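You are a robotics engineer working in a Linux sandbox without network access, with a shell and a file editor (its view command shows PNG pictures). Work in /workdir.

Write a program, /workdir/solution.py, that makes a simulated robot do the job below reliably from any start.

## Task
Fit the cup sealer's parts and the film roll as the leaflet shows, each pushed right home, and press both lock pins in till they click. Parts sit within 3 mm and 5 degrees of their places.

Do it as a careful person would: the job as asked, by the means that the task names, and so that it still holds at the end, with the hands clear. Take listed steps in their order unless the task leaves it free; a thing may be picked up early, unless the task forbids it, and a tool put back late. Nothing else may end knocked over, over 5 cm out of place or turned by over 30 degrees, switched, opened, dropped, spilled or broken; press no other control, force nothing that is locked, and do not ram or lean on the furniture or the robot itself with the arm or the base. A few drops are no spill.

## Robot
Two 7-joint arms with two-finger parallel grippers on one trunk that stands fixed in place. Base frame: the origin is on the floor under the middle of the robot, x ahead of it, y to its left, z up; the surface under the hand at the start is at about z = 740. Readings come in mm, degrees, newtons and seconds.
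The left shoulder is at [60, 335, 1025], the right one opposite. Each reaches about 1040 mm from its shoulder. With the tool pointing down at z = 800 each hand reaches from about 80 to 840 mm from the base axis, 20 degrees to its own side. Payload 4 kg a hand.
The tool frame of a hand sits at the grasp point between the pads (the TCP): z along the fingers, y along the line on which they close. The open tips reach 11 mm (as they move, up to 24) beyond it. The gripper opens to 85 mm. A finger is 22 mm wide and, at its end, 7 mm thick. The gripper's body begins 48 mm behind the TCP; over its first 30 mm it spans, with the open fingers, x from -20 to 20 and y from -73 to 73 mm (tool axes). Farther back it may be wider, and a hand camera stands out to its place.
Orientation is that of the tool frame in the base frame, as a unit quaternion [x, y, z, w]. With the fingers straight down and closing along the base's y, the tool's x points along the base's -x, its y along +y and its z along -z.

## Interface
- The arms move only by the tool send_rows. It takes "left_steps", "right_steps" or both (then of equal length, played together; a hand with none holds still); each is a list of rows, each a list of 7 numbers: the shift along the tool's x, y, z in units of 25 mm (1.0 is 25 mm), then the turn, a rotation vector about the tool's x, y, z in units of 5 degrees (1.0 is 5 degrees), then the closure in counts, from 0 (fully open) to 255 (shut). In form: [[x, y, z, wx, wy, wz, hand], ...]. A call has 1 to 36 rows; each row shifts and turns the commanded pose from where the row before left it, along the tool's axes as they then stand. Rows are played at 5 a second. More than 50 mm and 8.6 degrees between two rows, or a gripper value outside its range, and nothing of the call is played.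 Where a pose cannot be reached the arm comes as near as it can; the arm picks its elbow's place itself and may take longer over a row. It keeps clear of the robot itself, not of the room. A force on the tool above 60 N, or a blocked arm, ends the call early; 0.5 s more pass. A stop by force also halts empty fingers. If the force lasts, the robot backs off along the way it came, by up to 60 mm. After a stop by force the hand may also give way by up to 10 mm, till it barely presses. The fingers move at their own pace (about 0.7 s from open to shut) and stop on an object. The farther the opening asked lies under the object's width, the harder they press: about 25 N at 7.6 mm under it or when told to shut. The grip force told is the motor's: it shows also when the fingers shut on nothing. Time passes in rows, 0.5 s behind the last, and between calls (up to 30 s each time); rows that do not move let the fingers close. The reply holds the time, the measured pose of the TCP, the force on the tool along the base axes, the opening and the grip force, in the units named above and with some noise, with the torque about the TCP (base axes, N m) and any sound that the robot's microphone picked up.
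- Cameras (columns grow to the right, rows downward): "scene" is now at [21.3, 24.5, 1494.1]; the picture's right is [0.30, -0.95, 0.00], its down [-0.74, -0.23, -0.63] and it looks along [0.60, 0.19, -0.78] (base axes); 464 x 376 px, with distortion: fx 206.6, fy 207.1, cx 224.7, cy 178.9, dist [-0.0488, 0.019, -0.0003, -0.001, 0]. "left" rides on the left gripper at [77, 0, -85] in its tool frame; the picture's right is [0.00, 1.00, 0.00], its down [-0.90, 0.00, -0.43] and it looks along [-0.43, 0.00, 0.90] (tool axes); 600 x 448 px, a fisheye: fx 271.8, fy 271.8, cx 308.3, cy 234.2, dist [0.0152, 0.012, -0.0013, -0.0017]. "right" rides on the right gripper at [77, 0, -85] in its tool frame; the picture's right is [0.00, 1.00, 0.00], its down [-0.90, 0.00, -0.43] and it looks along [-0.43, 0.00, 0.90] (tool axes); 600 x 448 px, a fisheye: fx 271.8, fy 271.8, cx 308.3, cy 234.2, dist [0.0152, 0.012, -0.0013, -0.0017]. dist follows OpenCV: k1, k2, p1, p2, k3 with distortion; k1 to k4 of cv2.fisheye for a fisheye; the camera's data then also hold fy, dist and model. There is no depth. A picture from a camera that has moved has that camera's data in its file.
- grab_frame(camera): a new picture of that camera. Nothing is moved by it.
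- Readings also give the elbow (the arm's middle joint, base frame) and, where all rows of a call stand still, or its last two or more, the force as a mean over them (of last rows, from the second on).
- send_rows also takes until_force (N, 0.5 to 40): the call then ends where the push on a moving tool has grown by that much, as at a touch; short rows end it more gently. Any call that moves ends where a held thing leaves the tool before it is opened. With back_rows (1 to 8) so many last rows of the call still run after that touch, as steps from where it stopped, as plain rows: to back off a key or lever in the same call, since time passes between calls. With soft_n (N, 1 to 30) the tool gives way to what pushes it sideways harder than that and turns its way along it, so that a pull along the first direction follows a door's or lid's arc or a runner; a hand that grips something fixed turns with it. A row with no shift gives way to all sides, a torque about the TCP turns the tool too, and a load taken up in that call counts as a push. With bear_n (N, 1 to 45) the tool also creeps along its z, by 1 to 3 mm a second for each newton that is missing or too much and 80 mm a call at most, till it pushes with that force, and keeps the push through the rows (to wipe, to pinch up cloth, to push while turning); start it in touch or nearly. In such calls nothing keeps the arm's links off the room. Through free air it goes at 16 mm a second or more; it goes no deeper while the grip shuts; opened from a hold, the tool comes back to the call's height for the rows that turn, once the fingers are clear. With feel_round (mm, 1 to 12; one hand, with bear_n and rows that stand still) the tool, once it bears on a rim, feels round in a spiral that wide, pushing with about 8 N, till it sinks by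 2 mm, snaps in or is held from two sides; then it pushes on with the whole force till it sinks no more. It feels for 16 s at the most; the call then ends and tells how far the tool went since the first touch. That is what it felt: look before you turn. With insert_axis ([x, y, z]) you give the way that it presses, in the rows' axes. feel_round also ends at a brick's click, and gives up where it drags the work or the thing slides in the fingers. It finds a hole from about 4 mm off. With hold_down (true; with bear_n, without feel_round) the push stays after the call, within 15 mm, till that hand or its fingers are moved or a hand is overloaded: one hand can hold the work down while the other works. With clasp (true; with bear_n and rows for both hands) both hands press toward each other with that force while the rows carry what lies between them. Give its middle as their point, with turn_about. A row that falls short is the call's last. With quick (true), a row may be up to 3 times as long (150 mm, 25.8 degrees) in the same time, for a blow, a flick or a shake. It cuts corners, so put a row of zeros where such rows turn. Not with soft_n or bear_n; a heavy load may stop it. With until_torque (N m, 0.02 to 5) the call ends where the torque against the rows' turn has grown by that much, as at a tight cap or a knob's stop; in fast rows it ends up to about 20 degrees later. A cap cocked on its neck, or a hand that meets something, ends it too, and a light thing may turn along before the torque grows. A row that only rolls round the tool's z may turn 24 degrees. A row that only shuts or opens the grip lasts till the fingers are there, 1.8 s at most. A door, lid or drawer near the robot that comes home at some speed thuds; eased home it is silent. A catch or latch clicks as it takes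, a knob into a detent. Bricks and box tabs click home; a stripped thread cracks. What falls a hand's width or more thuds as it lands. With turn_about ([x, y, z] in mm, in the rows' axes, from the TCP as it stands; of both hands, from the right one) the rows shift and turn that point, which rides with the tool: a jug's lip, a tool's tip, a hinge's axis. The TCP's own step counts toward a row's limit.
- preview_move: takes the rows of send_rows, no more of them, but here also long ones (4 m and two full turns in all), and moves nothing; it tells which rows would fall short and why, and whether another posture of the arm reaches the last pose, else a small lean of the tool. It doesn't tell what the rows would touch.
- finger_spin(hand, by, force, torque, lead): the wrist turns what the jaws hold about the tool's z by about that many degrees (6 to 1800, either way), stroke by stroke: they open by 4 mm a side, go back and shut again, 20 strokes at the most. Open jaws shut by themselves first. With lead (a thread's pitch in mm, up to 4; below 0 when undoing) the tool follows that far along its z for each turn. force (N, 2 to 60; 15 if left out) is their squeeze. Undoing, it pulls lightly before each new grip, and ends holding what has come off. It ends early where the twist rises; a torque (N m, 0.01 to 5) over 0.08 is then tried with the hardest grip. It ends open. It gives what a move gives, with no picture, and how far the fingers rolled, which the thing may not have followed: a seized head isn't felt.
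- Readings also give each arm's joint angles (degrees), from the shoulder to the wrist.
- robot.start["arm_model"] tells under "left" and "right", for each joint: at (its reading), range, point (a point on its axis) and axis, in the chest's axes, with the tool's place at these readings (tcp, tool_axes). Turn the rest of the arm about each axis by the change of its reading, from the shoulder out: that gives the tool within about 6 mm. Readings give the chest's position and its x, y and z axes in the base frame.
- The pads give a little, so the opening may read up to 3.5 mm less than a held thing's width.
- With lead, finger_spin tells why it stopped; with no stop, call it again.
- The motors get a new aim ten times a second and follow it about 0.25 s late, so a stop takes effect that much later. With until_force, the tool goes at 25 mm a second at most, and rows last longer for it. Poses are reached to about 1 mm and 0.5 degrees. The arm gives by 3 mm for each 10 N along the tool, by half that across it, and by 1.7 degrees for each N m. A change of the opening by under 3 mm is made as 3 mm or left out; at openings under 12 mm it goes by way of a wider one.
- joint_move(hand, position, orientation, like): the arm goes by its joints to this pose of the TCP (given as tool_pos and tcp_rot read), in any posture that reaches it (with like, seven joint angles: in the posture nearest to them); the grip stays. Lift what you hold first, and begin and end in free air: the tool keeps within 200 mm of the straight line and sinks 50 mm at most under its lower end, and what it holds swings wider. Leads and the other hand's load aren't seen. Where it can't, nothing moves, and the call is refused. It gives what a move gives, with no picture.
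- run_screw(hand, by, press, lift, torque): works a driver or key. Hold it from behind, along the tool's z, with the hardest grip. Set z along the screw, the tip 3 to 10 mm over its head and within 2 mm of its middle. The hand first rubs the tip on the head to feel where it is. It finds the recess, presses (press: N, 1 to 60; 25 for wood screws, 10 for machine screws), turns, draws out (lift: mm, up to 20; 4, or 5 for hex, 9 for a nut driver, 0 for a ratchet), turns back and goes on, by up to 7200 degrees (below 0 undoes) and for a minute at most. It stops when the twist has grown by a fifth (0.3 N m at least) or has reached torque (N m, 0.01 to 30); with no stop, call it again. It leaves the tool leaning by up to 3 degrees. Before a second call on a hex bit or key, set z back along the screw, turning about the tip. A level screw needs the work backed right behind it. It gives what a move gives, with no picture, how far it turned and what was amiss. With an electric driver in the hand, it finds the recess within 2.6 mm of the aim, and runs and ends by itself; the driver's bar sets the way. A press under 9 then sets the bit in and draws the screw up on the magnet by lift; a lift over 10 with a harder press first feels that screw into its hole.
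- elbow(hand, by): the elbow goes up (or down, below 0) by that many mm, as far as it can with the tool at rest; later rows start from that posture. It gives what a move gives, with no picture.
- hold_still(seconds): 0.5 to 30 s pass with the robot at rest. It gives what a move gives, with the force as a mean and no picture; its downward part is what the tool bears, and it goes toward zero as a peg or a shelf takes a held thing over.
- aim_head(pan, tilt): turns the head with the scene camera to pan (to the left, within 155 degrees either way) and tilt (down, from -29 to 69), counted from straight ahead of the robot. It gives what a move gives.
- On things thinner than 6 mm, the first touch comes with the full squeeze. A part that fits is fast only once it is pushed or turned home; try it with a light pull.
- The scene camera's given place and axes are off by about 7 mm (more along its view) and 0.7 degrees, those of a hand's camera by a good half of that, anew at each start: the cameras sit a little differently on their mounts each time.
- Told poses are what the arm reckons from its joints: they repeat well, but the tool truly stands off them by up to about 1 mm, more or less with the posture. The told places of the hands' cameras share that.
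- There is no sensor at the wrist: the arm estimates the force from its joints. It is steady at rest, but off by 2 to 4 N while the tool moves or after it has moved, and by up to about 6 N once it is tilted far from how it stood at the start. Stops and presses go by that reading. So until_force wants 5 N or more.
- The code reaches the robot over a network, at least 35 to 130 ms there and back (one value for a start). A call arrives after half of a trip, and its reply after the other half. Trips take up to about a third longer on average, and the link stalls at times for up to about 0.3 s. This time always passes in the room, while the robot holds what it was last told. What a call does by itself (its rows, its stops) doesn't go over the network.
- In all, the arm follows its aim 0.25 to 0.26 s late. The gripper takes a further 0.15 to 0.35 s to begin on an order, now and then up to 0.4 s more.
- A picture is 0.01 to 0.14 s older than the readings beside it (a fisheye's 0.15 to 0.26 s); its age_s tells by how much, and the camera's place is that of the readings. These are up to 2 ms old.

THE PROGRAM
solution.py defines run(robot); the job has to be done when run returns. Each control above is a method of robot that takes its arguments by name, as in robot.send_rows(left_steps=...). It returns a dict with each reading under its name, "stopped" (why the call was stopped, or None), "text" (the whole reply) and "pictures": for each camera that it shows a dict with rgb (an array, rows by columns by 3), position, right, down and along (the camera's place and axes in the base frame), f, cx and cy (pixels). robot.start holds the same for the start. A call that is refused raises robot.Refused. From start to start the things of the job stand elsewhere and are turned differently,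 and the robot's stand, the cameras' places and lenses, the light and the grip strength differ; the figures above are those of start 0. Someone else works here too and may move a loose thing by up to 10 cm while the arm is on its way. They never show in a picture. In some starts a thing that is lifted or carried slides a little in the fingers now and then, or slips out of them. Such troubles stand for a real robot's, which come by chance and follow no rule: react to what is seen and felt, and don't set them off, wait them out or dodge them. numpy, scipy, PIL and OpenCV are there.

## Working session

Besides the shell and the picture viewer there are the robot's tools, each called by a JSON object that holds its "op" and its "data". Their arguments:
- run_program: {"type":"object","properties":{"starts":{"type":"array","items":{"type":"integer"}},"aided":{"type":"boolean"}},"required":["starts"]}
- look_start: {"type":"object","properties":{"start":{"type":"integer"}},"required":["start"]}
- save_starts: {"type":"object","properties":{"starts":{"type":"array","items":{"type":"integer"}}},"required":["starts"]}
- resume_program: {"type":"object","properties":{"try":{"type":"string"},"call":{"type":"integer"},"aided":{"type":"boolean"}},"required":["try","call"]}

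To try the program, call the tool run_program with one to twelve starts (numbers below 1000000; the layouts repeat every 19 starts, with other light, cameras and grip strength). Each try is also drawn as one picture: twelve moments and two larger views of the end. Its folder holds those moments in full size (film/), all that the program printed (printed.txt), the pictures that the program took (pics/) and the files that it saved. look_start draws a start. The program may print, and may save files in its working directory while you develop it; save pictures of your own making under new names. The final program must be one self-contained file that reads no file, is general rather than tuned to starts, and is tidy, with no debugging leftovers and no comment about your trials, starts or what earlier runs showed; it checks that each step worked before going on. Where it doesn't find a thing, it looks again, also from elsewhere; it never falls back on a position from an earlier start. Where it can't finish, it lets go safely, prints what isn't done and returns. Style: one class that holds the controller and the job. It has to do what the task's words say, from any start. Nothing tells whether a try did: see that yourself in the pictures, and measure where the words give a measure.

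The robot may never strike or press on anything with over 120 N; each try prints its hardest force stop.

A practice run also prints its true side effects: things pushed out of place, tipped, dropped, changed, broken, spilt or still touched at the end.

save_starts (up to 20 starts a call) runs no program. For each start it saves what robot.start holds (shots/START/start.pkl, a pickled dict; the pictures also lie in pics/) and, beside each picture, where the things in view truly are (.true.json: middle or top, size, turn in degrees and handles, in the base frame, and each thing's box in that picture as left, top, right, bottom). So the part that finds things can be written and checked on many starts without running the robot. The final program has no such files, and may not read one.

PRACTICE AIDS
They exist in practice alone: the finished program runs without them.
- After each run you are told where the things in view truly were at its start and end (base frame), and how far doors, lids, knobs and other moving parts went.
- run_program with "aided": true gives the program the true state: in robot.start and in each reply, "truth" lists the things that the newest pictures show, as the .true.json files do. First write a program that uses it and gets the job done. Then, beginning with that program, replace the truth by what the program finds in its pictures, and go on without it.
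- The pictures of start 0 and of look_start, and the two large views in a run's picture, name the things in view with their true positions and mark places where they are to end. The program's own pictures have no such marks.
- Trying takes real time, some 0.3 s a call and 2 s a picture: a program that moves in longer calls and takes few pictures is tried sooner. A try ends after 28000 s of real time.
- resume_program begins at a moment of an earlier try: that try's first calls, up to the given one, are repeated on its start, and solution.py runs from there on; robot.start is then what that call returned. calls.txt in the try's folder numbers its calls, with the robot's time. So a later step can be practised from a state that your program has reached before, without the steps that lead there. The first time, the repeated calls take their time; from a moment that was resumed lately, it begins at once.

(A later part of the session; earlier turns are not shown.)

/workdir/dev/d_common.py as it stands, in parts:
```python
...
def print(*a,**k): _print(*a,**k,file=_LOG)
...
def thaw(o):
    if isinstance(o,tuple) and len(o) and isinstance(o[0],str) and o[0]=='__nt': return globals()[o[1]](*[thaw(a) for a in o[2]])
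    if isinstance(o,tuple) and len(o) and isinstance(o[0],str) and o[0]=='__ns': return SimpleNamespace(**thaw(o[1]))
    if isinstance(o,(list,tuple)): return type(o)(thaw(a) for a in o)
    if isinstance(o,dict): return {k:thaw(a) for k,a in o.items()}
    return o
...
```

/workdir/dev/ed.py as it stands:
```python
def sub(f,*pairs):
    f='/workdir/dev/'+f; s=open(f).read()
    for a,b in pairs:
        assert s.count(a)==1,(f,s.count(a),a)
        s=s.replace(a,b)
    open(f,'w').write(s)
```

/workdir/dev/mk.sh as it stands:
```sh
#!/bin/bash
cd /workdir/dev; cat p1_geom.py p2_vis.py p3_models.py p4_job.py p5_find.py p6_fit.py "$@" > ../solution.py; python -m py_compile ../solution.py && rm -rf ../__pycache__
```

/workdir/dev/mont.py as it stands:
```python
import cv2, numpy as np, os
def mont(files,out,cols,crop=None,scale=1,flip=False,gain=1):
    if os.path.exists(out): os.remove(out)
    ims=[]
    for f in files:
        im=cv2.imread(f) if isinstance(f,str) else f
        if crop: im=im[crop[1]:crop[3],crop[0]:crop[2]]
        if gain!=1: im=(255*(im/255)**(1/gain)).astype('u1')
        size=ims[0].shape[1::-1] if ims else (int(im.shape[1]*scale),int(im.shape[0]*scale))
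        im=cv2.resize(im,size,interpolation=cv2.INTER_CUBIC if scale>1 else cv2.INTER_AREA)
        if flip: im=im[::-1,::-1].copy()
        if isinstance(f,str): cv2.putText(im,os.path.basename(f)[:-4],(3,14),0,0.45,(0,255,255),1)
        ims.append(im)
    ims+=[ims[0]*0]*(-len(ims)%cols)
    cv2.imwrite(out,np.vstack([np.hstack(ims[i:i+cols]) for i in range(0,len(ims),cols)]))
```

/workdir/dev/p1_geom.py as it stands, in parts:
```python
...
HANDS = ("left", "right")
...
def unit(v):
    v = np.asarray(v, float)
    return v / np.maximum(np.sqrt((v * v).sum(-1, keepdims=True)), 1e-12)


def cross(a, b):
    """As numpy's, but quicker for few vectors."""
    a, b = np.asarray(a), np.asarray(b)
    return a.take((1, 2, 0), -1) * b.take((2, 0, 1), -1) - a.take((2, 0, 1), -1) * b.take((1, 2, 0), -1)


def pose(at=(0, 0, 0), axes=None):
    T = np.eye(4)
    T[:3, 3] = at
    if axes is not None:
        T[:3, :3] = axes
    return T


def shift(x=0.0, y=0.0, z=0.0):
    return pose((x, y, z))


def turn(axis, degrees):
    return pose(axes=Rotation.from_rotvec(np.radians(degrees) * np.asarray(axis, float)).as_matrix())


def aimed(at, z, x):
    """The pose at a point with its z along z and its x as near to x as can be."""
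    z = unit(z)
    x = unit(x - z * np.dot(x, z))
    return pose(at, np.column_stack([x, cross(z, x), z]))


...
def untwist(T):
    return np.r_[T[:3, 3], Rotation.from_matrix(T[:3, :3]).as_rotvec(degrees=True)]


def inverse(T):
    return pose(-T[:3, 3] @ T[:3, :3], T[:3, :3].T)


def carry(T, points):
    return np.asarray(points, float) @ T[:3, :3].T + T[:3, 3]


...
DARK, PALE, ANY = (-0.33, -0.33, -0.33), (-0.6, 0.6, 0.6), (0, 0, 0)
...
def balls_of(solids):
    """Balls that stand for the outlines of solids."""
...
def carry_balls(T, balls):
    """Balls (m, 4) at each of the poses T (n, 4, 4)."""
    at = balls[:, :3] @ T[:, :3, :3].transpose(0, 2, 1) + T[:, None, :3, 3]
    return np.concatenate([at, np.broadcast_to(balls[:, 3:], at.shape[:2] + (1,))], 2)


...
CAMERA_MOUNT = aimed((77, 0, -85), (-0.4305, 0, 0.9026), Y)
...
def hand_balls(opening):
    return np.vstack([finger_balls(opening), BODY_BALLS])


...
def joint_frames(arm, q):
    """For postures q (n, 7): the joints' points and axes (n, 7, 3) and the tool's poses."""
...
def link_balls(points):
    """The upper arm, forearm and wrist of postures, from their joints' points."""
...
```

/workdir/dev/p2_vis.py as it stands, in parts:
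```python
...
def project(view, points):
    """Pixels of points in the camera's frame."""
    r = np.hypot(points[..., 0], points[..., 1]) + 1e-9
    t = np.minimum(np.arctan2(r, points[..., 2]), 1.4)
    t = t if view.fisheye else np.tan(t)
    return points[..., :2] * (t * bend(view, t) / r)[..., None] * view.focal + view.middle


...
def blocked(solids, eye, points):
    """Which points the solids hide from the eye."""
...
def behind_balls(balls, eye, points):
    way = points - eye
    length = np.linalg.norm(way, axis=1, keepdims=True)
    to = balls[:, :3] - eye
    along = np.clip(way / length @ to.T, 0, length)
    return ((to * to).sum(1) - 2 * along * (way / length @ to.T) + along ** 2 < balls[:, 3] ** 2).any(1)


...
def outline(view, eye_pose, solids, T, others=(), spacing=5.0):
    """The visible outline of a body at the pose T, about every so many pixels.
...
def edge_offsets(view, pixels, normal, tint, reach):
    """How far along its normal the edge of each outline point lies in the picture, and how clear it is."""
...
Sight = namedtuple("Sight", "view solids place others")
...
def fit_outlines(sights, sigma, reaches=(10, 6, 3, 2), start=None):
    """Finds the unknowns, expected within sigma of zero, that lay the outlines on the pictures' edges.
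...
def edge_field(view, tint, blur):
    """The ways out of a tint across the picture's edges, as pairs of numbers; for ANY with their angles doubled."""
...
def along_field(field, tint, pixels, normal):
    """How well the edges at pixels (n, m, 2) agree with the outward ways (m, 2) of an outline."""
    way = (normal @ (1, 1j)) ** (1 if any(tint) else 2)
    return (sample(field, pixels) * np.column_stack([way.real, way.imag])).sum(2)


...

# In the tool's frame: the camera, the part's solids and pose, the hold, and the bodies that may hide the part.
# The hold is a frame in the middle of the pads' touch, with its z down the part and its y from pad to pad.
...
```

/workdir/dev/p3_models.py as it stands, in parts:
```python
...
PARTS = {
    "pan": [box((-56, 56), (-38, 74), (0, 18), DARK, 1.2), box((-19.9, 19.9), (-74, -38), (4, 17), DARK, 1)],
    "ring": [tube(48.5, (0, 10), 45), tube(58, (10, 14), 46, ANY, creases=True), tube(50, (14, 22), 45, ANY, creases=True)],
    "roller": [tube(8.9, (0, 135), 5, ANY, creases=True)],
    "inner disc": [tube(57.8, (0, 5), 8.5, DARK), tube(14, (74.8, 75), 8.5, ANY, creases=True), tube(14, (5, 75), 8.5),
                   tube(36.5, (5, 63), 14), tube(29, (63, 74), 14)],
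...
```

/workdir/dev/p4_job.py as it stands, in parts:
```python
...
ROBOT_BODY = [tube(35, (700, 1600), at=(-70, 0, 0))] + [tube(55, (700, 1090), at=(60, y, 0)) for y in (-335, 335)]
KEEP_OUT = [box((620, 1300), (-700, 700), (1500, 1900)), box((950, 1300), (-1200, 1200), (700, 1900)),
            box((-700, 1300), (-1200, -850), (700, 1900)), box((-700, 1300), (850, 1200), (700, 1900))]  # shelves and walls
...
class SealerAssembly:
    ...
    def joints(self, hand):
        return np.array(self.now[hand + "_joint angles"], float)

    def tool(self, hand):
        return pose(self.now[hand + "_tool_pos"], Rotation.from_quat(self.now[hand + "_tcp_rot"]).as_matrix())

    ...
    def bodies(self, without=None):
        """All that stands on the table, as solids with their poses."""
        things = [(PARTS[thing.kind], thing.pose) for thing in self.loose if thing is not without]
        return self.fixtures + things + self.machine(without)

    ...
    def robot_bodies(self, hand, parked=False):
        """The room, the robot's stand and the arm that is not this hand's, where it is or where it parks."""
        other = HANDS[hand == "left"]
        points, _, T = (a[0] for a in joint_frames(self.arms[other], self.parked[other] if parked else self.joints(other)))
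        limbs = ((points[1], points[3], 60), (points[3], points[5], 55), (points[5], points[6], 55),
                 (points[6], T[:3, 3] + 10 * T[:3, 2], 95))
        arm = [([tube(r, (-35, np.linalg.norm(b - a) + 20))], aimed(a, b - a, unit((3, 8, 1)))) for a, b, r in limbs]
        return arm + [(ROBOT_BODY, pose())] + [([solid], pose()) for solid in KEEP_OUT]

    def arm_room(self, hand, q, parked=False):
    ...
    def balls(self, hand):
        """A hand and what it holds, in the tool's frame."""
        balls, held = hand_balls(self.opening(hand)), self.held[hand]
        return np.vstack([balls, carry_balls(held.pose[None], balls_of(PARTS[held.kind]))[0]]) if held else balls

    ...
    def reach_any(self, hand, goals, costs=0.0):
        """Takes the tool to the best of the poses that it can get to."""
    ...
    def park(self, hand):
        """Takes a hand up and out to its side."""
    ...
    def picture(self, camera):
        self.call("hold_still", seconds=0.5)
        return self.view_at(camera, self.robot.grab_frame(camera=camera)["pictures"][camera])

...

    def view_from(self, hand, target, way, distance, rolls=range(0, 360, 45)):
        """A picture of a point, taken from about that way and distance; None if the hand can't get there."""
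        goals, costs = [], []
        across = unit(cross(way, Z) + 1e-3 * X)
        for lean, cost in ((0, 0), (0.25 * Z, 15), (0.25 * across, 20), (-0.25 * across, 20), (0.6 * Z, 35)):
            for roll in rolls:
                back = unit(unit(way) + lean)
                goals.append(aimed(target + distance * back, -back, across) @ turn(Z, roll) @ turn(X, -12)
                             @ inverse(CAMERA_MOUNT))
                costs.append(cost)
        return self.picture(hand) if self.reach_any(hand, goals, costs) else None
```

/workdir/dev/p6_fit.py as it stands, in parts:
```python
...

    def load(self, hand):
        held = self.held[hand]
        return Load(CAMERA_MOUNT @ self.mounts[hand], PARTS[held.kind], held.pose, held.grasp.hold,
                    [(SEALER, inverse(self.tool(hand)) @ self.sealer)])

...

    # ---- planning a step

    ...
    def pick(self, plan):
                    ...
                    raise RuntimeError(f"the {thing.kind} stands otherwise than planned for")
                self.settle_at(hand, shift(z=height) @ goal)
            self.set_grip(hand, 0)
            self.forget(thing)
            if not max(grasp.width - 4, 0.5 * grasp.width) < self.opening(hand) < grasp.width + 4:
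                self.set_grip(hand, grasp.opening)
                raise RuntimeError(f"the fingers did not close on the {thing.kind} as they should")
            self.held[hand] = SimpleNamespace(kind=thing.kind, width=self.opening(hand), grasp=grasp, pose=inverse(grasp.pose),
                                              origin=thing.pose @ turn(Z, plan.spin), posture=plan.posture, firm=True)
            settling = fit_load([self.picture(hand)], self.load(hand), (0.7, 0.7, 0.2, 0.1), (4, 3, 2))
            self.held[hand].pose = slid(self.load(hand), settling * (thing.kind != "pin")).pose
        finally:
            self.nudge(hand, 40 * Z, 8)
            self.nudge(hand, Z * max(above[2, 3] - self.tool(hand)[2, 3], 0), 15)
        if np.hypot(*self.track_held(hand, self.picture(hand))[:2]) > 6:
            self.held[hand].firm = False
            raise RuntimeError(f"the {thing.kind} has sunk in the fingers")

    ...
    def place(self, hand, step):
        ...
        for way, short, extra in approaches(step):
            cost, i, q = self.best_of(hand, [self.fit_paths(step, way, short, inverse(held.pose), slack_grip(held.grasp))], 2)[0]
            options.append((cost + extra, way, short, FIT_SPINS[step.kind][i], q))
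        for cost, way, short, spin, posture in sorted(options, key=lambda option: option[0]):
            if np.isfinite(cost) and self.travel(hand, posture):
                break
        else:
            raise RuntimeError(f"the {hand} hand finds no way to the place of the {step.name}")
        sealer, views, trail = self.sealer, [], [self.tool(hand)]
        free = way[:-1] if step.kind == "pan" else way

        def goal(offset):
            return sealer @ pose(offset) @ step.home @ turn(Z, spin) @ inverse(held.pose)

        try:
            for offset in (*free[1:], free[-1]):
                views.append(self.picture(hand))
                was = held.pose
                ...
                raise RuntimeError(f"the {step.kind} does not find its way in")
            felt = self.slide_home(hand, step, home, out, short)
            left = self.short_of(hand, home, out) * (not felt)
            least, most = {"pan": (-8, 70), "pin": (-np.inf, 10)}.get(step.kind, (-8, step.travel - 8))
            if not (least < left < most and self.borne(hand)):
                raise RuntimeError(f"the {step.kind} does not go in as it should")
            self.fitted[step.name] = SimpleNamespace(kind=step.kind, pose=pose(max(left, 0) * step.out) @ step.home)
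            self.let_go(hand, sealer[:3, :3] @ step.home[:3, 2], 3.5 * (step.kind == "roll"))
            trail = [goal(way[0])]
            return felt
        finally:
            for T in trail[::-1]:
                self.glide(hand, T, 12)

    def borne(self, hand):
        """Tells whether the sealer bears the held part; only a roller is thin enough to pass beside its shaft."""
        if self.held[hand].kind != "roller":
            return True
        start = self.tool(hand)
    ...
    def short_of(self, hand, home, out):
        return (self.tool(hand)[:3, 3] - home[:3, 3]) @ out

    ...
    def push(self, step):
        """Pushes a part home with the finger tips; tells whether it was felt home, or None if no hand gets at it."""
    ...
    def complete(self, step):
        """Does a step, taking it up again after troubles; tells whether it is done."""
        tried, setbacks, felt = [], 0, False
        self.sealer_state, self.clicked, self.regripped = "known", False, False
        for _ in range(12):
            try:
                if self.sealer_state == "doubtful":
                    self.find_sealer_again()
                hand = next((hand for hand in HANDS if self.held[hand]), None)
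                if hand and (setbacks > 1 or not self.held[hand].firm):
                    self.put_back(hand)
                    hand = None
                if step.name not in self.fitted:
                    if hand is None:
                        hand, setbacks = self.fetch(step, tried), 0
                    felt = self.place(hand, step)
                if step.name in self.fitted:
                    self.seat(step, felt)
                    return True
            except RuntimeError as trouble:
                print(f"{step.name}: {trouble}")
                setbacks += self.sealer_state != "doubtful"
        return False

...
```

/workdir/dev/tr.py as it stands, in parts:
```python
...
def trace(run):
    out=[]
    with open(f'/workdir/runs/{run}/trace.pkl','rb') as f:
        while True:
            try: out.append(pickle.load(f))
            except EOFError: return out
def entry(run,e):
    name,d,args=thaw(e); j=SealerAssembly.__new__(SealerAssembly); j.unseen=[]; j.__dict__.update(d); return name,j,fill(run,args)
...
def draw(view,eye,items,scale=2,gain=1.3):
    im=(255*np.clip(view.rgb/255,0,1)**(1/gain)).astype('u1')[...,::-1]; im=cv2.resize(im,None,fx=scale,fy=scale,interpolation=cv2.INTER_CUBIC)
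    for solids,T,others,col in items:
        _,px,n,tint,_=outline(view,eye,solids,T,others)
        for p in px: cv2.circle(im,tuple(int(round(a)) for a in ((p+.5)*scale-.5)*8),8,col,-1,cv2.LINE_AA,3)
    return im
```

```bash
cd /workdir/dev; export OMP_NUM_THREADS=1 OPENBLAS_NUM_THREADS=1; cat held_data.py hv.py; cat > /tmp/v1.py <<'EOF'
exec(open('/workdir/dev/tr.py').read())
ims=[]
for run in ('017_start63','017_start61','017_start58'):
    k=0
    for e in trace(run):
        if e[0]!='track_held': continue
        name,j,(h,v)=entry(run,e)
        if j.held[h].kind!='pin': continue
        k+=1
        if run.endswith('63') and k not in (1,2,4,5,9,11): continue
        if not run.endswith('63') and k not in (1,4,8): continue
        L=j.load(h); c=project(v,carry(inverse(L.eye)@L.pose,(0,0,25))).astype(int)
        im=draw(v,L.eye,[(L.solids,L.pose,(),(0,255,0))],scale=3)
        ims.append(im[(c[1]-60)*3:(c[1]+50)*3,(c[0]-50)*3:(c[0]+50)*3])
cv2.imwrite('/tmp/a.png',np.vstack([np.hstack(ims[i:i+6]) for i in (0,6)]))
EOF
python /tmp/v1.py
```

```text
exec(open('/workdir/dev/tr.py').read())
rows=[]
for run in sorted(os.path.basename(r) for r in glob.glob('/workdir/runs/01[12]_*')):
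    last=None
    for e in trace(run):
        if e[0]!='track_held': continue
        n,j,(h,v)=entry(run,e); held=j.held[h]
        if not hasattr(held,'first_view'): continue
        fv=fill(run,held.first_view); T=j.tool(h)@held.pose; c=carry(T,MID[held.kind])
        tt=[t for t in truths(j) if KIND.get(t['name'])==held.kind]
        err=np.full(4,np.nan)
        if tt:
            t=min(tt,key=lambda t:np.linalg.norm(t['centre']-c)); err=np.r_[(t['centre']-c)@j.tool(h)[:3,:3],t['tilt']-angle(T[:3,2],Z)]
        key=NAMES[id(fv.rgb)][0]
        if key!=last: rows.append(dict(run=run,kind=held.kind,hand=h,pose=held.pose,mount=j.mounts[h],first=fv._replace(rgb=fv.rgb.astype('f2')),fname=key,views=[],width=held.width)); last=key
        rows[-1]['views'].append(dict(view=v._replace(rgb=v.rgb.astype('f2')),name=NAMES[id(v.rgb)][0],err=err,down=-j.tool(h)[2,:3],call=j.robot,sealer=inverse(j.tool(h))@j.sealer))
    NAMES.clear()
for r in rows:
    r['first']=tuple(r['first'])
    for v in r['views']: v['view']=tuple(v['view'])
pickle.dump(rows,open('/tmp/held.pkl','wb'))
print(len(rows),sum(len(r['views']) for r in rows))
for i,r in enumerate(rows):
    E=np.array([v['err'] for v in r['views']])
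    if np.nanmax(np.hypot(E[:,0],E[:,2]))>2.8 or np.nanmax(np.abs(E[:,3]))>2.2: print(i,r['run'],r['kind'],f"tilt {angle(r['pose'][:3,2],-Z):.0f}",' '.join(f"({e[0]:.0f},{e[2]:.0f},{e[3]:.0f})" for e in E))
exec(open('/workdir/dev/tr.py').read())
ROWS=pickle.load(open('/tmp/held.pkl','rb'))
def V(t): v=View(*t); return v._replace(rgb=v.rgb.astype('f4'))
def eye_of(r): return CAMERA_MOUNT@r['mount']
def show(r,v,poses,crop=(208,40,408,330),scale=1.5):
    im=draw(v,eye_of(r),[(PARTS[r['kind']],T,(),c) for T,c in zip(poses,((0,255,0),(0,0,255)))],scale=3)
    im=im[3*crop[1]:3*crop[3],3*crop[0]:3*crop[2]]; return cv2.resize(im,None,fx=scale/3,fy=scale/3,interpolation=cv2.INTER_AREA)
```

View /tmp/a.png

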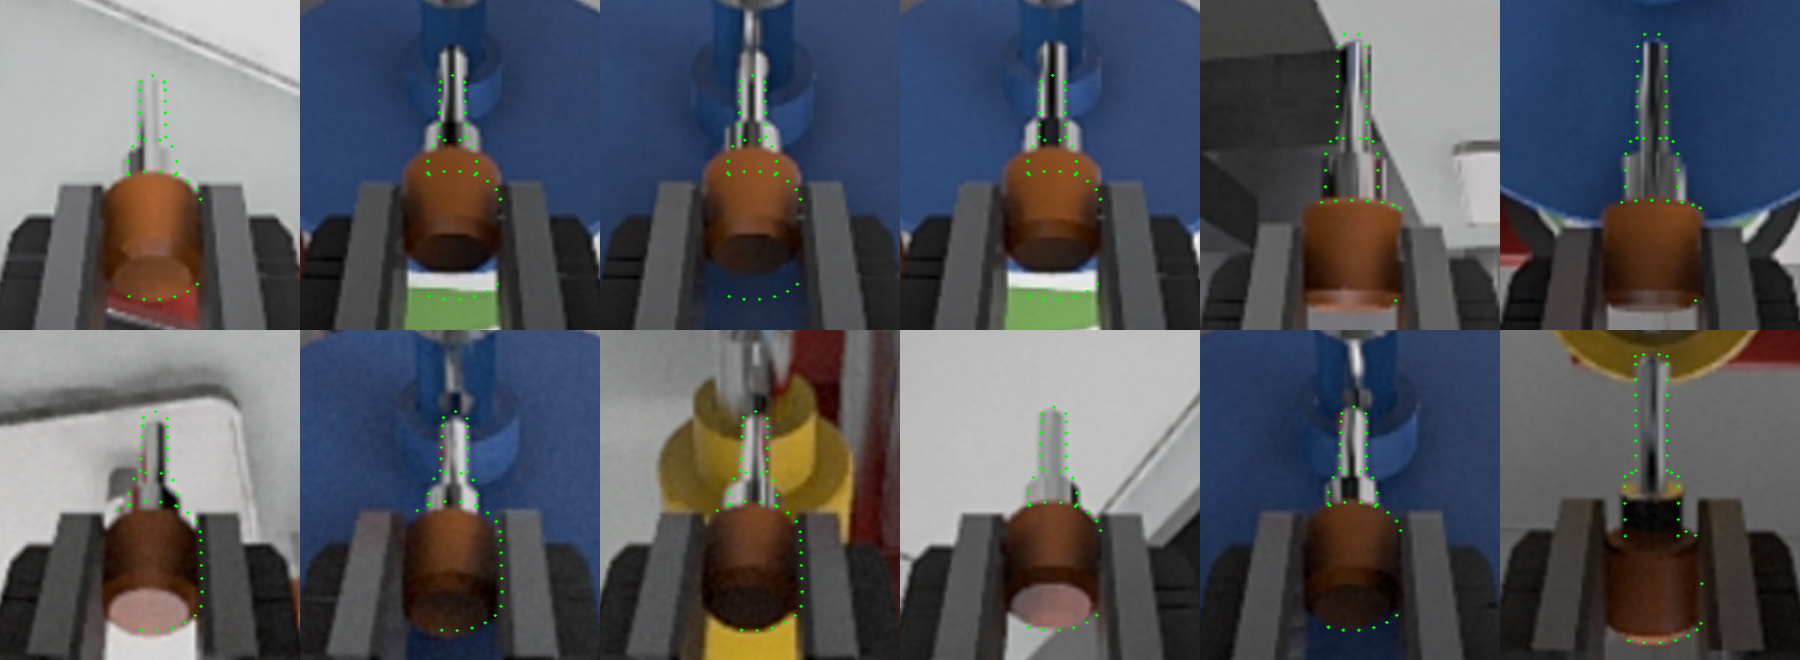

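```bash
cd /workdir
grep -H "left the tool\|slipped out" runs/*/log.txt | cut -c1-190 | head -20; grep -h "left the tool" runs/*/printed.txt | head -3
```

```text
runs/010_start2/log.txt:[460 850s]     send l 18.0mm {} F [ 2.3 -6.8 -1.5] at [-74.4 -63.7 224.6] o 21.6 STOP stopped in row 4 (left hand): the held thing left the tool; the commanded pose i
runs/011_start12/log.txt:drip pan: the pan slipped out of the left hand
runs/011_start12/log.txt:[76 193s]     join l 0.0mm {} F [ 1.4 -1.4 -0.4] at [ 256.  -172.8   74.3] o 0.0 STOP ft hand): the held thing left the tool; the comman 
runs/012_start20/log.txt:[223 425s]     send r 40.0mm {} F [-0.7 -0.3 -0.2] at [213.7  48.4 185.9] o 0.0 STOP row 5 (right hand): the held thing left the tool;  
runs/012_start20/log.txt:left guide roller: the roller slipped out of the right hand
runs/012_start21/log.txt:[176 311s]     join r 0.0mm {} F [-0.4 -0.1  0.5] at [187.1 -66.  250.9] o 0.0 STOP ght hand): the held thing left the tool; the comma {'heard': 'thud'}
runs/012_start21/log.txt:left guide roller: the roller slipped out of the right hand
runs/012_start25/log.txt:[483 821s]     join l 0.0mm {} F [-3.  -1.   1.9] at [-112.4  -30.6  771.8] o 0.0 STOP ft hand): the held thing left the tool; the comman {'heard': 'thud, thud'}
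runs/012_start25/log.txt:film roll: the roll slipped out of the left hand
runs/016_start39/log.txt:[1100 1689s]     send r 72.9mm {} F [ 2.4  1.3 -0.3] at [-247.1 -211.6  129.2] o 0.0 STOP row 5 (right hand): the held thing left the tool;  {'heard': 'thud'}
runs/016_start39/log.txt:right lock pin: the pin slipped out of the right hand
runs/016_start45/log.txt:[255 426s]     send l 40.0mm {} F [-1.1 -0.9 -0.1] at [218.   41.4 180.7] o 0.0 STOP row 6 (left hand): the held thing left the tool; t 
runs/016_start45/log.txt:right guide roller: the roller slipped out of the left hand
runs/017_start70/log.txt:[175 308s]     send r 40.0mm {} F [-1.6 -1.  -0.7] at [297.9  31.3 185.1] o 0.0 STOP row 5 (right hand): the held thing left the tool;  
runs/017_start70/log.txt:left guide roller: the roller slipped out of the right hand
runs/017_start70/log.txt:[527 834s]     send r 55.4mm {'until_f': 8.0} F [ 0.4  3.  -0.8] at [-119.1  -81.4  250.2] o 0.0 STOP row 11 (right hand): the held thing left the tool; 
runs/017_start70/log.txt:outer reel disc: the outer disc slipped out of the right hand
```

```bash
cd /workdir; for f in runs/01[67]_*/log.txt; do python3 - "$f" <<'EOF'
import sys,re
f=sys.argv[1]; step=''; out=[]
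for l in open(f):
    m=re.search(r'PLAN (.*?) (left|right) cost',l)
    if m: step=m.group(1).split()[-1] if 'disc' not in m.group(1) else m.group(1).split()[0]
    if '  held' in l and 'true-est [' in l:
        e=[float(x) for x in l.split('true-est [')[1].replace(']',' ').split()]
        sl=re.findall(r'\[([^\]]*)\]\d',l)
        if sl or max(abs(e[0]),abs(e[2]))>2.5 or abs(e[3])>2.5:
            s=[float(x) for x in sl[-1].split()] if sl else None
            out.append(f"{step}:"+(f"S({s[0]:.0f},{s[1]:.0f},{s[2]:.0f})" if s else '')+f"e({e[0]:.0f},{e[2]:.0f},{e[3]:.0f})")
o=list(dict.fromkeys(out))
print(f[5:16],' '.join(o[:9]),'...' if len(o)>9 else '')
EOF
done | cut -c1-260
```

```text
016_start38 pan:S(0,0,1)e(0,-1,-1) pan:S(-1,-0,0)e(1,-2,1) roll:S(0,0,0)e(0,0,0) roll:S(0,0,0)e(0,0,-0) 
016_start39 pan:S(-2,-1,-1)e(2,1,1) pan:S(2,1,-3)e(0,0,0) pan:S(-2,-1,-1)e(2,1,0) ring:S(0,1,1)e(-1,0,-0) roller:S(-0,0,-4)e(-0,1,0) roll:S(1,1,4)e(-0,0,-0) roll:S(-0,0,-2)e(0,1,-1) roll:S(-0,0,-1)e(-0,0,-0) roll:S(0,1,0)e(-0,1,0) ...
016_start41 pan:S(0,-0,-2)e(2,-2,2) pan:S(-0,0,2)e(2,-1,0) pan:S(0,-0,-2)e(2,-1,1) pan:S(-0,0,1)e(1,-0,-0) pan:S(0,-0,-2)e(2,-2,1) pan:S(-0,0,1)e(1,1,0) pan:S(0,0,-2)e(2,-2,1) ring:S(0,1,1)e(0,-0,0) roll:S(-0,0,-1)e(-0,0,-0) ...
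016_start43 pan:S(0,0,-4)e(0,-0,-1) pan:S(-0,1,-2)e(0,-0,-0) pan:S(0,-0,-2)e(0,-1,2) pan:S(-0,0,2)e(-0,-0,0) pan:S(0,-0,-2)e(1,-0,1) pan:S(-0,0,2)e(-0,0,-0) pan:S(0,-0,-2)e(1,-1,2) pan:S(-0,0,2)e(0,-0,-0) pan:S(-0,0,2)e(-0,0,0) ...
016_start45 pan:S(-0,0,-1)e(0,-1,1) roller:S(-0,0,-0)e(1,0,-1) inner:S(-1,1,-4)e(-0,0,-0) outer:S(-0,1,-4)e(0,1,0) spool:S(-0,-0,-1)e(0,1,-0) 
016_start46 pan:S(-1,-2,-1)e(0,-0,-1) ring:S(-0,1,1)e(-0,1,0) ring:S(0,1,-4)e(0,5,4) ring:e(-1,5,5) ring:e(0,5,5) roller:S(0,0,-1)e(0,-1,-0) 
016_start47 pan:S(0,0,-2)e(1,-1,2) pan:S(1,-1,-1)e(1,-2,-2) pan:e(1,-1,3) pan:S(-0,2,2)e(1,-2,3) ring:S(0,0,0)e(0,0,0) ring:S(0,0,0)e(0,1,0) roll:S(0,0,-0)e(-0,-0,1) roll:S(-0,0,-0)e(-0,0,0) pin:e(1,-4,-0) ...
016_start49 pan:S(-2,-0,-0)e(2,0,-1) ring:S(-0,0,-0)e(0,-1,0) roll:S(-0,0,-0)e(-1,-0,-0) roll:S(-0,0,-0)e(-0,-0,-0) pin:e(1,-4,0) pin:e(2,-4,1) pin:e(1,-4,1) 
016_start50 pan:S(1,1,-1)e(-0,-1,2) pan:S(-2,-1,1)e(-1,-1,2) ring:S(-0,1,1)e(0,1,0) roller:S(-1,-0,0)e(-0,1,1) 
016_start53 pan:S(0,0,-1)e(1,-1,2) pan:S(-0,0,2)e(-0,0,0) pan:S(0,0,-1)e(-0,-1,1) pan:S(-0,-0,1)e(-1,0,0) pan:S(0,0,-1)e(0,-1,2) pan:S(-0,-0,1)e(0,0,0) pan:S(0,0,-1)e(0,-0,1) pan:S(-0,-0,1)e(-0,1,-0) pan:S(-0,-0,1)e(-0,0,-0) 
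016_start55 pan:S(0,0,-3)e(-0,-0,-0) pan:S(-2,-2,-1)e(2,1,1) pan:S(1,2,1)e(1,-0,1) pan:S(-1,-2,-2)e(2,0,1) pan:S(1,2,2)e(1,-0,1) pan:S(-1,-2,-2)e(2,1,1) pan:S(1,2,2)e(1,0,0) pan:S(-1,-2,-2)e(2,0,2) pan:S(1,1,2)e(1,1,1) ...
016_start56 pan:S(1,2,-1)e(0,-4,1) pan:e(-0,-4,1) ring:S(0,-0,1)e(-0,0,-0) roller:S(-1,0,-0)e(-0,-1,-0) roll:S(0,0,0)e(-1,0,-1) 
017_start58  
017_start59  
017_start61 roll:S(0,1,0)e(0,-0,1) 
017_start62 roller:S(-0,1,18)e(-1,-0,-0) roller:S(0,2,27)e(-22,17,-20) roller:S(-1,11,-12)e(-6,-14,4) roller:e(-6,-13,4) roller:e(-5,-13,4) roller:e(-6,-14,3) roller:e(-6,-13,3) roller:S(-2,9,-1)e(-7,-23,-1) 
017_start63 ring:S(0,2,0)e(-1,-0,0) pin:e(4,3,3) pin:e(4,2,3) pin:e(5,3,7) pin:e(6,2,11) 
017_start66  
017_start67  
017_start70 outer:S(-2,5,-3)e(-1,0,-0) 
017_start71 roll:S(-0,-0,-2)e(-1,-0,-0) roll:S(-0,-0,-2)e(0,-0,-0) roll:S(-0,-0,-3)e(-0,0,0) roll:S(2,-0,-20)e(-5,0,-3) roll:e(-5,0,3) roll:S(1,0,3)e(0,0,-1) 
017_start72 roll:S(0,-0,1)e(0,-1,-0) 
017_start73  
017_start74  
```

```bash
cd /workdir/dev; export OMP_NUM_THREADS=1 OPENBLAS_NUM_THREADS=1; cat > /tmp/v2.py <<'EOF'
exec(open('/workdir/dev/tr.py').read())
ims=[]
for run,kind,ks in (('017_start62','roller',(4,5,6,7)),('017_start71','roll',(1,2,4,6))):
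    k=0
    for e in trace(run):
        if e[0]!='track_held': continue
        name,j,(h,v)=entry(run,e)
        if j.held[h].kind!=kind: continue
        k+=1
        if k not in ks: continue
        L=j.load(h)
        im=draw(v,L.eye,[(L.solids,L.pose,(),(0,255,0))],scale=3)
        im=im[3*60:3*380,3*158:3*458]
        ims.append(cv2.resize(im,None,fx=.5,fy=.5,interpolation=cv2.INTER_AREA))
cv2.imwrite('/tmp/a.png',np.vstack([np.hstack(ims[i:i+4]) for i in (0,4)]))
EOF
python /tmp/v2.py
```

```text
(no output)
```

View /tmp/a.png

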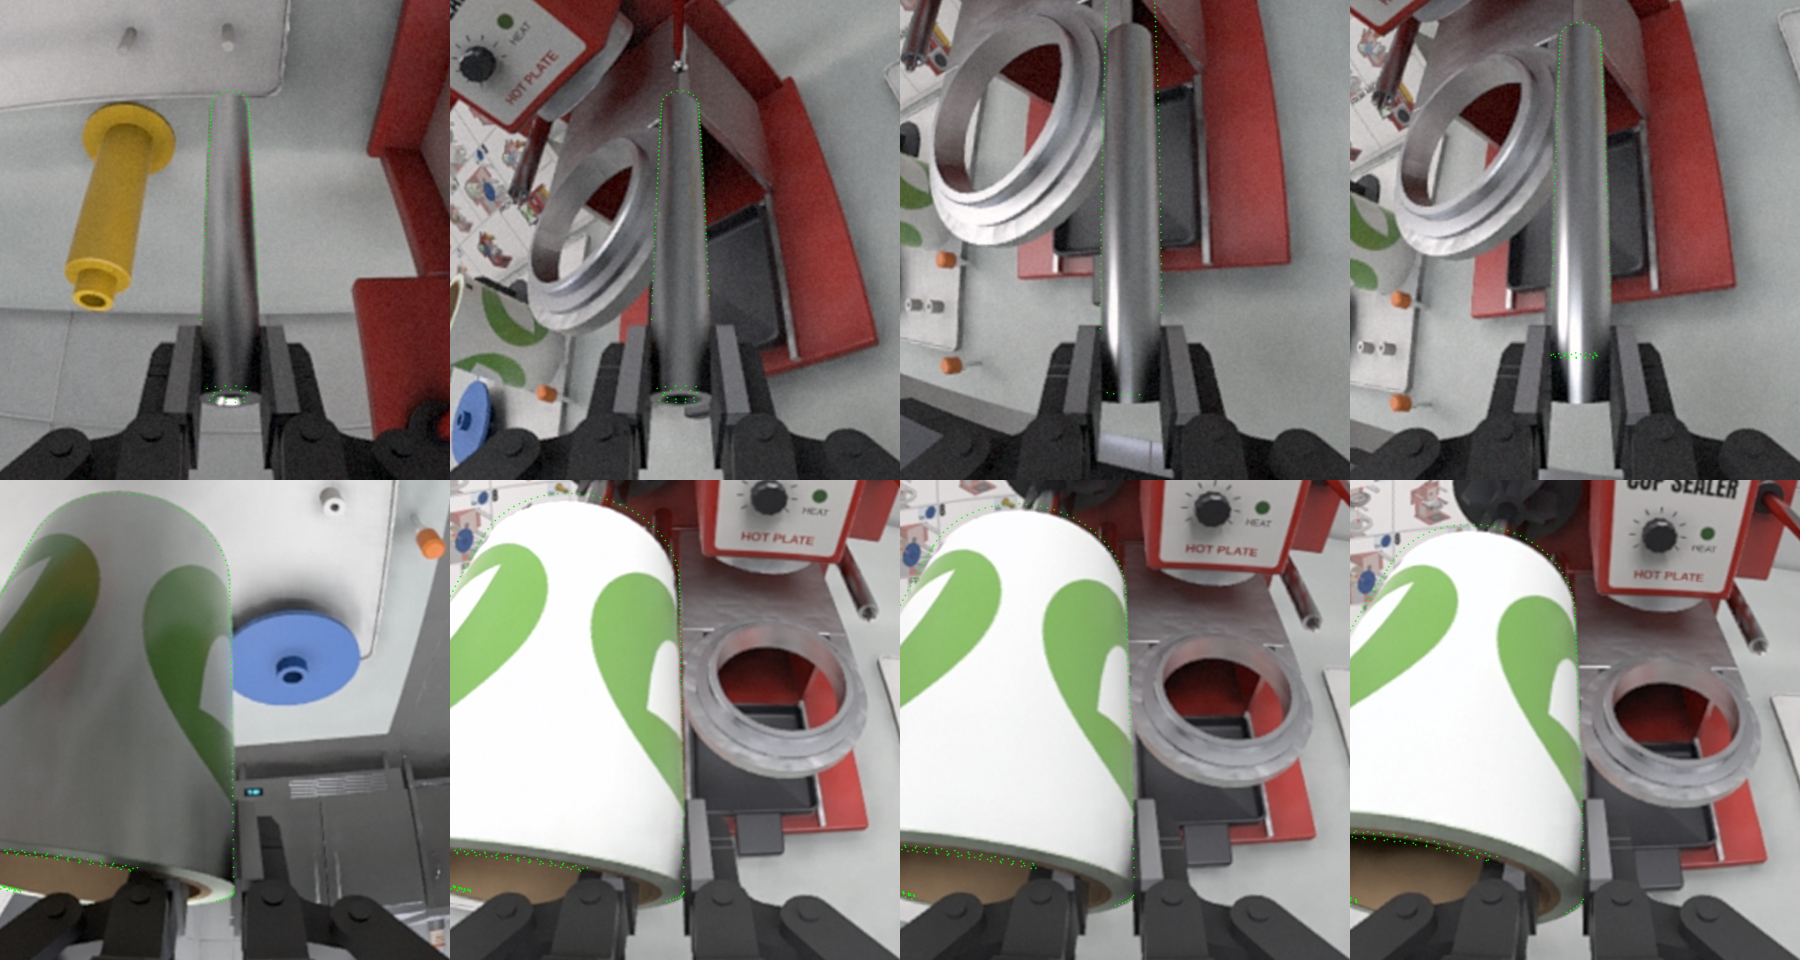

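```bash
cd /workdir/dev; export OMP_NUM_THREADS=1 OPENBLAS_NUM_THREADS=1; cat > /tmp/e.py <<'EOF'
from ed import sub
s=open('p2_vis.py').read()
i=s.index("# In the tool's frame: the camera, the part's solids")
s=s[:i]+'''# In the tool's frame: the cameras, the part's solids and pose, the hold, and the bodies that may hide the part.
# The first camera is the hand's own; a second one is the other hand's, whose place is less well known.
# The hold is a frame in the middle of the pads' touch, with its z down the part and its y from pad to pad.
Load = namedtuple("Load", "eyes solids pose hold others")


def slid(load, x):
    """The load after a slide along the hold's x and z and round its y and x; the rest of x shifts the second camera."""
    slide = shift(x[0], 0, x[1]) @ turn(Y, x[2]) @ turn(X, x[3])
    return load._replace(pose=load.hold @ slide @ inverse(load.hold) @ load.pose,
                         eyes=load.eyes[:1] + [shift(*x[4:]) @ eye for eye in load.eyes[1:]])


def fit_load(views, load, sigma, reaches):
    sights = [Sight(view, load.solids, lambda x, i=i: (slid(load, x).eyes[i], slid(load, x).pose), load.others)
              for i, view in enumerate(views)]
    return fit_outlines(sights, (*sigma, 0.2, 0.2, 0.2), reaches).x


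def telling_outline(view, eye, load):
    """A load's outline, with the weight that each point has in telling whether it has sunk or swung."""
    points, pixels, normal, tint, _ = outline(view, eye, load.solids, load.pose, load.others, 3.0)
    moved = [project(view, carry(inverse(eye) @ slid(load, x).pose, points)) - pixels for x in np.eye(4)[1:3]]
    weight = (np.array(moved) * normal).sum(2) ** 2
    return points, pixels, normal, tint, (weight / (weight.sum(1, keepdims=True) + 1)).mean(0)


def load_agreement(views, load):
    """The weighted share of a load's outline that lies on edges."""
    total = 0
    for view, eye in zip(views, load.eyes):
        _, pixels, normal, tint, weight = telling_outline(view, eye, load)
        offset, clear = edge_offsets(view, pixels, normal, tint, 2)
        total += weight @ (clear * np.exp(-(offset / 1.2) ** 4))
    return total / len(views)


def oddness(x):
    """How unlikely slides are: parts sink and swing, but hardly go sideways or up."""
    sideways, down, swing = np.abs(x[..., 0]), x[..., 1], np.abs(x[..., 2])
    return 0.04 * np.maximum(sideways - 0.25 * down, 0) + np.maximum(0.004 * down, -0.06 * down) + 0.003 * swing


def slide_guesses(views, load):
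    """The slides that best lay a load's outline on the pictures' edges."""
    fields = [{tint: edge_field(view, tint, 1.5) for tint in {s.tint for s in load.solids if s.tint} | {ANY}} for view in views]
    slides = np.array([(side, 0, down) for down in range(-2, 19) for side in range(-7, 8)], float)
    found = []
    for middle in range(-27, 28, 9):
        outlines = [telling_outline(view, eye, slid(load, (0, 0, middle, 0))) for view, eye in zip(views, load.eyes)]
        for swing in middle + np.arange(-4, 4.5, 0.75):
            x = np.column_stack([slides[:, ::2], np.full(len(slides), swing), np.zeros((len(slides), 4))])
            total = -oddness(x)
            for view, eye, field, (points, _, normal, tints, weight) in zip(views, load.eyes, fields, outlines):
                if weight.sum() > 0.5:
                    few = np.searchsorted(np.cumsum(weight) / weight.sum(), (np.arange(40) + 0.5) / 40)
                    spots = carry(slid(load, x[0] * np.eye(7)[2]).pose, points[few]) + (slides @ load.hold[:3, :3].T)[:, None]
                    pixels = project(view, carry(inverse(eye), spots))
                    for tint, image in field.items():
                        own = (tints[few] == tint).all(1)
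                        total += along_field(image, tint, pixels[:, own], normal[few][own]).sum(1) / 40
            found += [(total[i], x[i]) for i in np.argsort(-total)[:2]]
    kept = []
    for _, x in sorted(found, key=lambda entry: -entry[0]):
        if len(kept) < 4 and all(np.abs(x - other).max() > 2 for other in kept):
            kept.append(x)
    return kept


def seek_slide(views, load, least):
    """The slide that the pictures show, zeros if it moves no point by least, and how well the outline agrees with them."""
    best = np.zeros(7)
    clear = score = load_agreement(views, slid(load, fit_load(views, load, (0.15, 0.15, 0.1, 0.05), (2,))))
    for x in slide_guesses(views, load) if clear < 0.85 else ():
        x = x + fit_load(views, slid(load, x), (0.7, 1, 0.7, 0.01 + 0.03 * abs(load.pose[1, 3])), (3, 2))
        share = load_agreement(views, slid(load, x))
        if share - (0.1 + oddness(x)) / len(views) > score:
            best, clear, score = x, share, share - (0.1 + oddness(x)) / len(views)
    moved = balls_of(load.solids)[:, :3]
    moved = carry(slid(load, best).pose, moved) - carry(load.pose, moved)
    return best * (np.linalg.norm(moved, axis=1).max() > least), clear
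'''
open('p2_vis.py','w').write(s)

sub('p4_job.py',
('''        """The room, the robot's stand and the arm that is not this hand's, where it is or where it parks."""
        other = HANDS[hand == "left"]
        points, _, T = (a[0] for a in joint_frames(self.arms[other], self.parked[other] if parked else self.joints(other)))
''','''        """The room, the robot's stand and the other arm with its load; without one, that may count as parked."""
        other = HANDS[hand == "left"]
        held = self.held[other]
        q = self.parked[other] if parked and not held else self.joints(other)
        points, _, T = (a[0] for a in joint_frames(self.arms[other], q))
'''),
('''        return arm + [(ROBOT_BODY, pose())] + [([solid], pose()) for solid in KEEP_OUT]
''','''        load = [(PARTS[held.kind], T @ held.pose)] if held else []
        return arm + load + [(ROBOT_BODY, pose())] + [([solid], pose()) for solid in KEEP_OUT]
'''),
('''    def view_from(self, hand, target, way, distance, rolls=range(0, 360, 45)):
        """A picture of a point, taken from about that way and distance; None if the hand can't get there."""
        goals, costs = [], []
        across = unit(cross(way, Z) + 1e-3 * X)
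        for lean, cost in ((0, 0), (0.25 * Z, 15), (0.25 * across, 20), (-0.25 * across, 20), (0.6 * Z, 35)):
            for roll in rolls:
                back = unit(unit(way) + lean)
                goals.append(aimed(target + distance * back, -back, across) @ turn(Z, roll) @ turn(X, -12)
                             @ inverse(CAMERA_MOUNT))
                costs.append(cost)
        return self.picture(hand) if self.reach_any(hand, goals, costs) else None
''','''    def view_of_point(self, hand, target, offsets, costs, rolls):
        """A picture of a point, with the camera at one of some offsets from it; None if the hand gets to none."""
        goals = [aimed(target + offset, -offset, cross(offset, Z)) @ turn(Z, roll) @ turn(X, -12) @ inverse(CAMERA_MOUNT)
                 for offset in offsets for roll in rolls]
        return self.picture(hand) if goals and self.reach_any(hand, goals, np.repeat(costs, len(rolls))) else None

    def view_from(self, hand, target, way, distance, rolls=range(0, 360, 45)):
        """A picture of a point from about that way and distance, or None."""
        across = unit(cross(way, Z))
        offsets = [distance * unit(unit(way) + lean) for lean in (0, 0.25 * Z, 0.25 * across, -0.25 * across, 0.6 * Z)]
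        return self.view_of_point(hand, target, offsets, (0, 15, 20, 20, 35), rolls)
'''))

s=open('p6_fit.py').read()
i=s.index("    def load(self, hand):"); j=s.index("    # ---- planning a step")
s=s[:i]+'''    def load(self, hand, side_views=()):
        held, into_tool = self.held[hand], inverse(self.tool(hand))
        return Load([CAMERA_MOUNT @ self.mounts[hand]] + [into_tool @ self.eye(view) for view in side_views], PARTS[held.kind],
                    held.pose, held.grasp.hold, [(solids, into_tool @ T) for solids, T in self.bodies()])

    def look_across(self, hand):
        """A picture of a held part by the other hand, as nearly along the way from pad to pad as can be; or None."""
        held, other, T = self.held[hand], HANDS[hand == "left"], self.tool(hand)
        marks = carry(T @ held.pose, balls_of(PARTS[held.kind])[:, :3])
        middle, own = marks.mean(0), carry_balls(T[None], self.balls(hand)[:len(hand_balls(0))])[0]
        own = np.vstack([own, link_balls(joint_frames(self.arms[hand], self.joints(hand))[0])[0]])
        offsets, costs = [], []
        for way in (heading(a, rise) for a in range(0, 360, 20) for rise in (0, 20, 40, 60)):
            for distance in (260, 340, 430) if abs(way @ T[:3, 1]) > 0.55 else ():
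                eye = middle + distance * way
                hidden = behind_balls(own, eye, marks)
                for solids, place in self.bodies():
                    hidden |= blocked(solids, carry(inverse(place), eye), carry(inverse(place), marks))
                if hidden.mean() < 0.6:
                    offsets.append(distance * way)
                    costs.append(100 * (1 - abs(way @ T[:3, 1]) + hidden.mean()) + distance / 4)
        view = self.view_of_point(other, middle, offsets, costs, range(0, 360, 90))
        self.park(other)
        return view

    def track_held(self, hand, view):
        """Measures anew how the held part sits in the fingers, and gives its slide since the last look.

        The hand's own camera shows whether it may have slid; the other hand's then shows how."""
        held = self.held[hand]
        least = {"pan": 7, "pin": 2}.get(held.kind, 3)
        slide, clear = seek_slide([view], self.load(hand), least)
        if slide.any() or clear < 0.3 or held.doubted:
            side, held.doubted = self.look_across(hand), False
            if side:
                slide, clear = seek_slide([view, side], self.load(hand, [side]), least)
        if clear < (0.35 if slide.any() else 0.2):
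            if self.regripped or held.kind == "pin":
                return np.zeros(7)
            held.firm = False
            raise RuntimeError(f"the {held.kind} is not to be made out between the fingers")
        held.pose = slid(self.load(hand), slide).pose
        return slide

'''+s[j:]
open('p6_fit.py','w').write(s)
sub('p6_fit.py',
('''origin=thing.pose @ turn(Z, plan.spin), posture=plan.posture, firm=True)''','''origin=thing.pose @ turn(Z, plan.spin), posture=plan.posture, firm=True, doubted=False)'''),
('''        if np.hypot(*self.track_held(hand, self.picture(hand))[:2]) > 6:
''','''        if self.track_held(hand, self.picture(hand))[1] > {"outer disc": 3.5, "ring": 3.5, "pin": 9}.get(thing.kind, 6):
'''),
('''        sealer, views, trail = self.sealer, [], [self.tool(hand)]
''','''        sealer, views, trail, entered = self.sealer, [], [self.tool(hand)], False
'''),
('''            trail = [goal(way[0])]
            return felt
        finally:
''','''            trail = [goal(way[0])]
            return felt
        except RuntimeError:
            held.doubted = self.sealer_state != "doubtful"
            if entered and not self.held[hand] and step.name not in self.fitted:  # it has slipped out, but may have stayed on
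                left = np.clip(self.short_of(hand, home, out), 0, step.travel)
                self.fitted[step.name] = SimpleNamespace(kind=step.kind, pose=pose(left * step.out) @ step.home)
            raise
        finally:
'''),
('''                    felt = self.place(hand, step)
''','''                    felt = self.place(hand, step)
'''))
EOF
PYTHONPATH=. python /tmp/e.py; grep -n "felt" p6_fit.py
```

```text
211:        Tells whether it was felt to come home; None if it slid in the fingers and was drawn back."""
245:            felt = self.slide_home(hand, step, home, out, short)
246:            left = self.short_of(hand, home, out) * (not felt)
253:            return felt
302:        """Drives a part on till it is so far short of its place; with none, tells whether it was felt to stop there."""
327:        """Pushes a part home with the finger tips; tells whether it was felt home, or None if no hand gets at it."""
342:            felt, left = self.slide_home(hand, step, home, out), self.short_of(hand, home, out)
343:            part.pose = pose(max(left, 0) * (not felt) * step.out) @ step.home
347:            return felt
375:    def seat(self, step, felt):
377:        if felt and (step.kind in ("pan", "ring", "pin")):
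380:        if not (felt if pushed is None else pushed):
401:        tried, setbacks, felt = [], 0, False
414:                    felt = self.place(hand, step)
416:                    self.seat(step, felt)
```

```bash
cd /workdir/dev; export OMP_NUM_THREADS=1 OPENBLAS_NUM_THREADS=1; cat > /tmp/v3.py <<'EOF'
exec(open('/workdir/dev/tr.py').read())
for run in sorted(os.path.basename(r) for r in glob.glob('/workdir/runs/01[67]_*')):
    last=None; out=[]
    for e in trace(run):
        if e[0]!='track_held': continue
        name,d,args=thaw(e); h=args[0]; held=d['held'][h]
        if held.kind!='roll': continue
        now=d['now']; T=pose(now[h+'_tool_pos'],Rotation.from_quat(now[h+'_tcp_rot']).as_matrix())
        P=T@held.pose
        if abs(P[2,2])>.5: continue
        sw=untwist(held.pose@held.grasp.pose)[4]
        tq=cross(carry(P,(0,0,65))-carry(T,held.grasp.hold[:3,3]),-Z)@T[:3,1]
        out.append(f"{h[0]} F{now[h+'_grasp_force']:.0f} tq{tq:.0f} sw{sw:.1f} o{now[h+'_opening']:.1f}")
    print(run,' | '.join(out[:3]+out[3:][-3:]))
EOF
python /tmp/v3.py | cut -c1-220
```

```text
016_start38 l F32 tq37 sw-0.1 o13.2 | l F32 tq37 sw-0.1 o13.2
016_start39 l F33 tq53 sw-0.2 o12.7 | r F32 tq-50 sw-0.1 o13.7 | r F33 tq51 sw-0.1 o13.7 | r F32 tq51 sw0.1 o13.7 | r F33 tq51 sw0.1 o13.7
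016_start41 l F23 tq-26 sw0.1 o13.6 | l F23 tq-26 sw-0.0 o13.6 | l F22 tq-26 sw-0.0 o13.6
016_start43 
016_start45 r F43 tq-52 sw0.1 o13.7 | r F43 tq-52 sw0.1 o13.7
016_start46 l F34 tq-49 sw0.0 o13.2 | l F34 tq-50 sw0.0 o13.2
016_start47 r F31 tq-50 sw0.0 o14.0 | r F31 tq-50 sw-0.2 o14.0 | r F31 tq-50 sw-0.2 o14.0
016_start49 r F25 tq-52 sw0.0 o14.0 | r F25 tq-52 sw0.0 o14.0
016_start50 r F42 tq-52 sw-0.1 o13.5 | r F42 tq-52 sw-0.1 o13.5
016_start53 
016_start55 
016_start56 l F44 tq-13 sw0.0 o14.0 | l F44 tq-13 sw0.0 o14.0
017_start58 l F30 tq52 sw-0.1 o13.1 | l F30 tq52 sw-0.1 o13.1
017_start59 l F41 tq-26 sw-0.1 o13.7 | l F41 tq-26 sw-0.1 o13.7
017_start61 l F35 tq37 sw-0.2 o13.6 | l F35 tq37 sw0.2 o13.6 | l F35 tq37 sw0.2 o13.6
017_start62 l F45 tq52 sw-0.1 o13.6 | l F45 tq52 sw-0.1 o13.6
017_start63 l F21 tq37 sw-0.1 o14.1 | l F21 tq37 sw-0.1 o13.4
017_start66 r F37 tq52 sw-0.1 o14.0 | r F37 tq52 sw-0.1 o14.0
017_start67 r F39 tq-50 sw0.0 o13.7 | r F38 tq-50 sw0.0 o13.7
017_start70 r F38 tq52 sw-0.1 o13.2 | r F38 tq52 sw-0.1 o13.2
017_start71 r F24 tq-52 sw0.1 o13.6 | r F24 tq-52 sw0.1 o13.6 | r F24 tq-51 sw-2.2 o13.2 | r F23 tq53 sw0.0 o13.2 | r F24 tq52 sw2.9 o13.2 | r F24 tq52 sw2.9 o13.2
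017_start72 l F28 tq51 sw-0.0 o13.6 | l F27 tq50 sw0.8 o13.6 | l F28 tq50 sw0.8 o13.6
017_start73 l F45 tq26 sw-0.0 o13.6 | l F45 tq26 sw-0.0 o13.6
017_start74 l F39 tq37 sw-0.1 o13.3 | l F39 tq37 sw-0.1 o13.3
```

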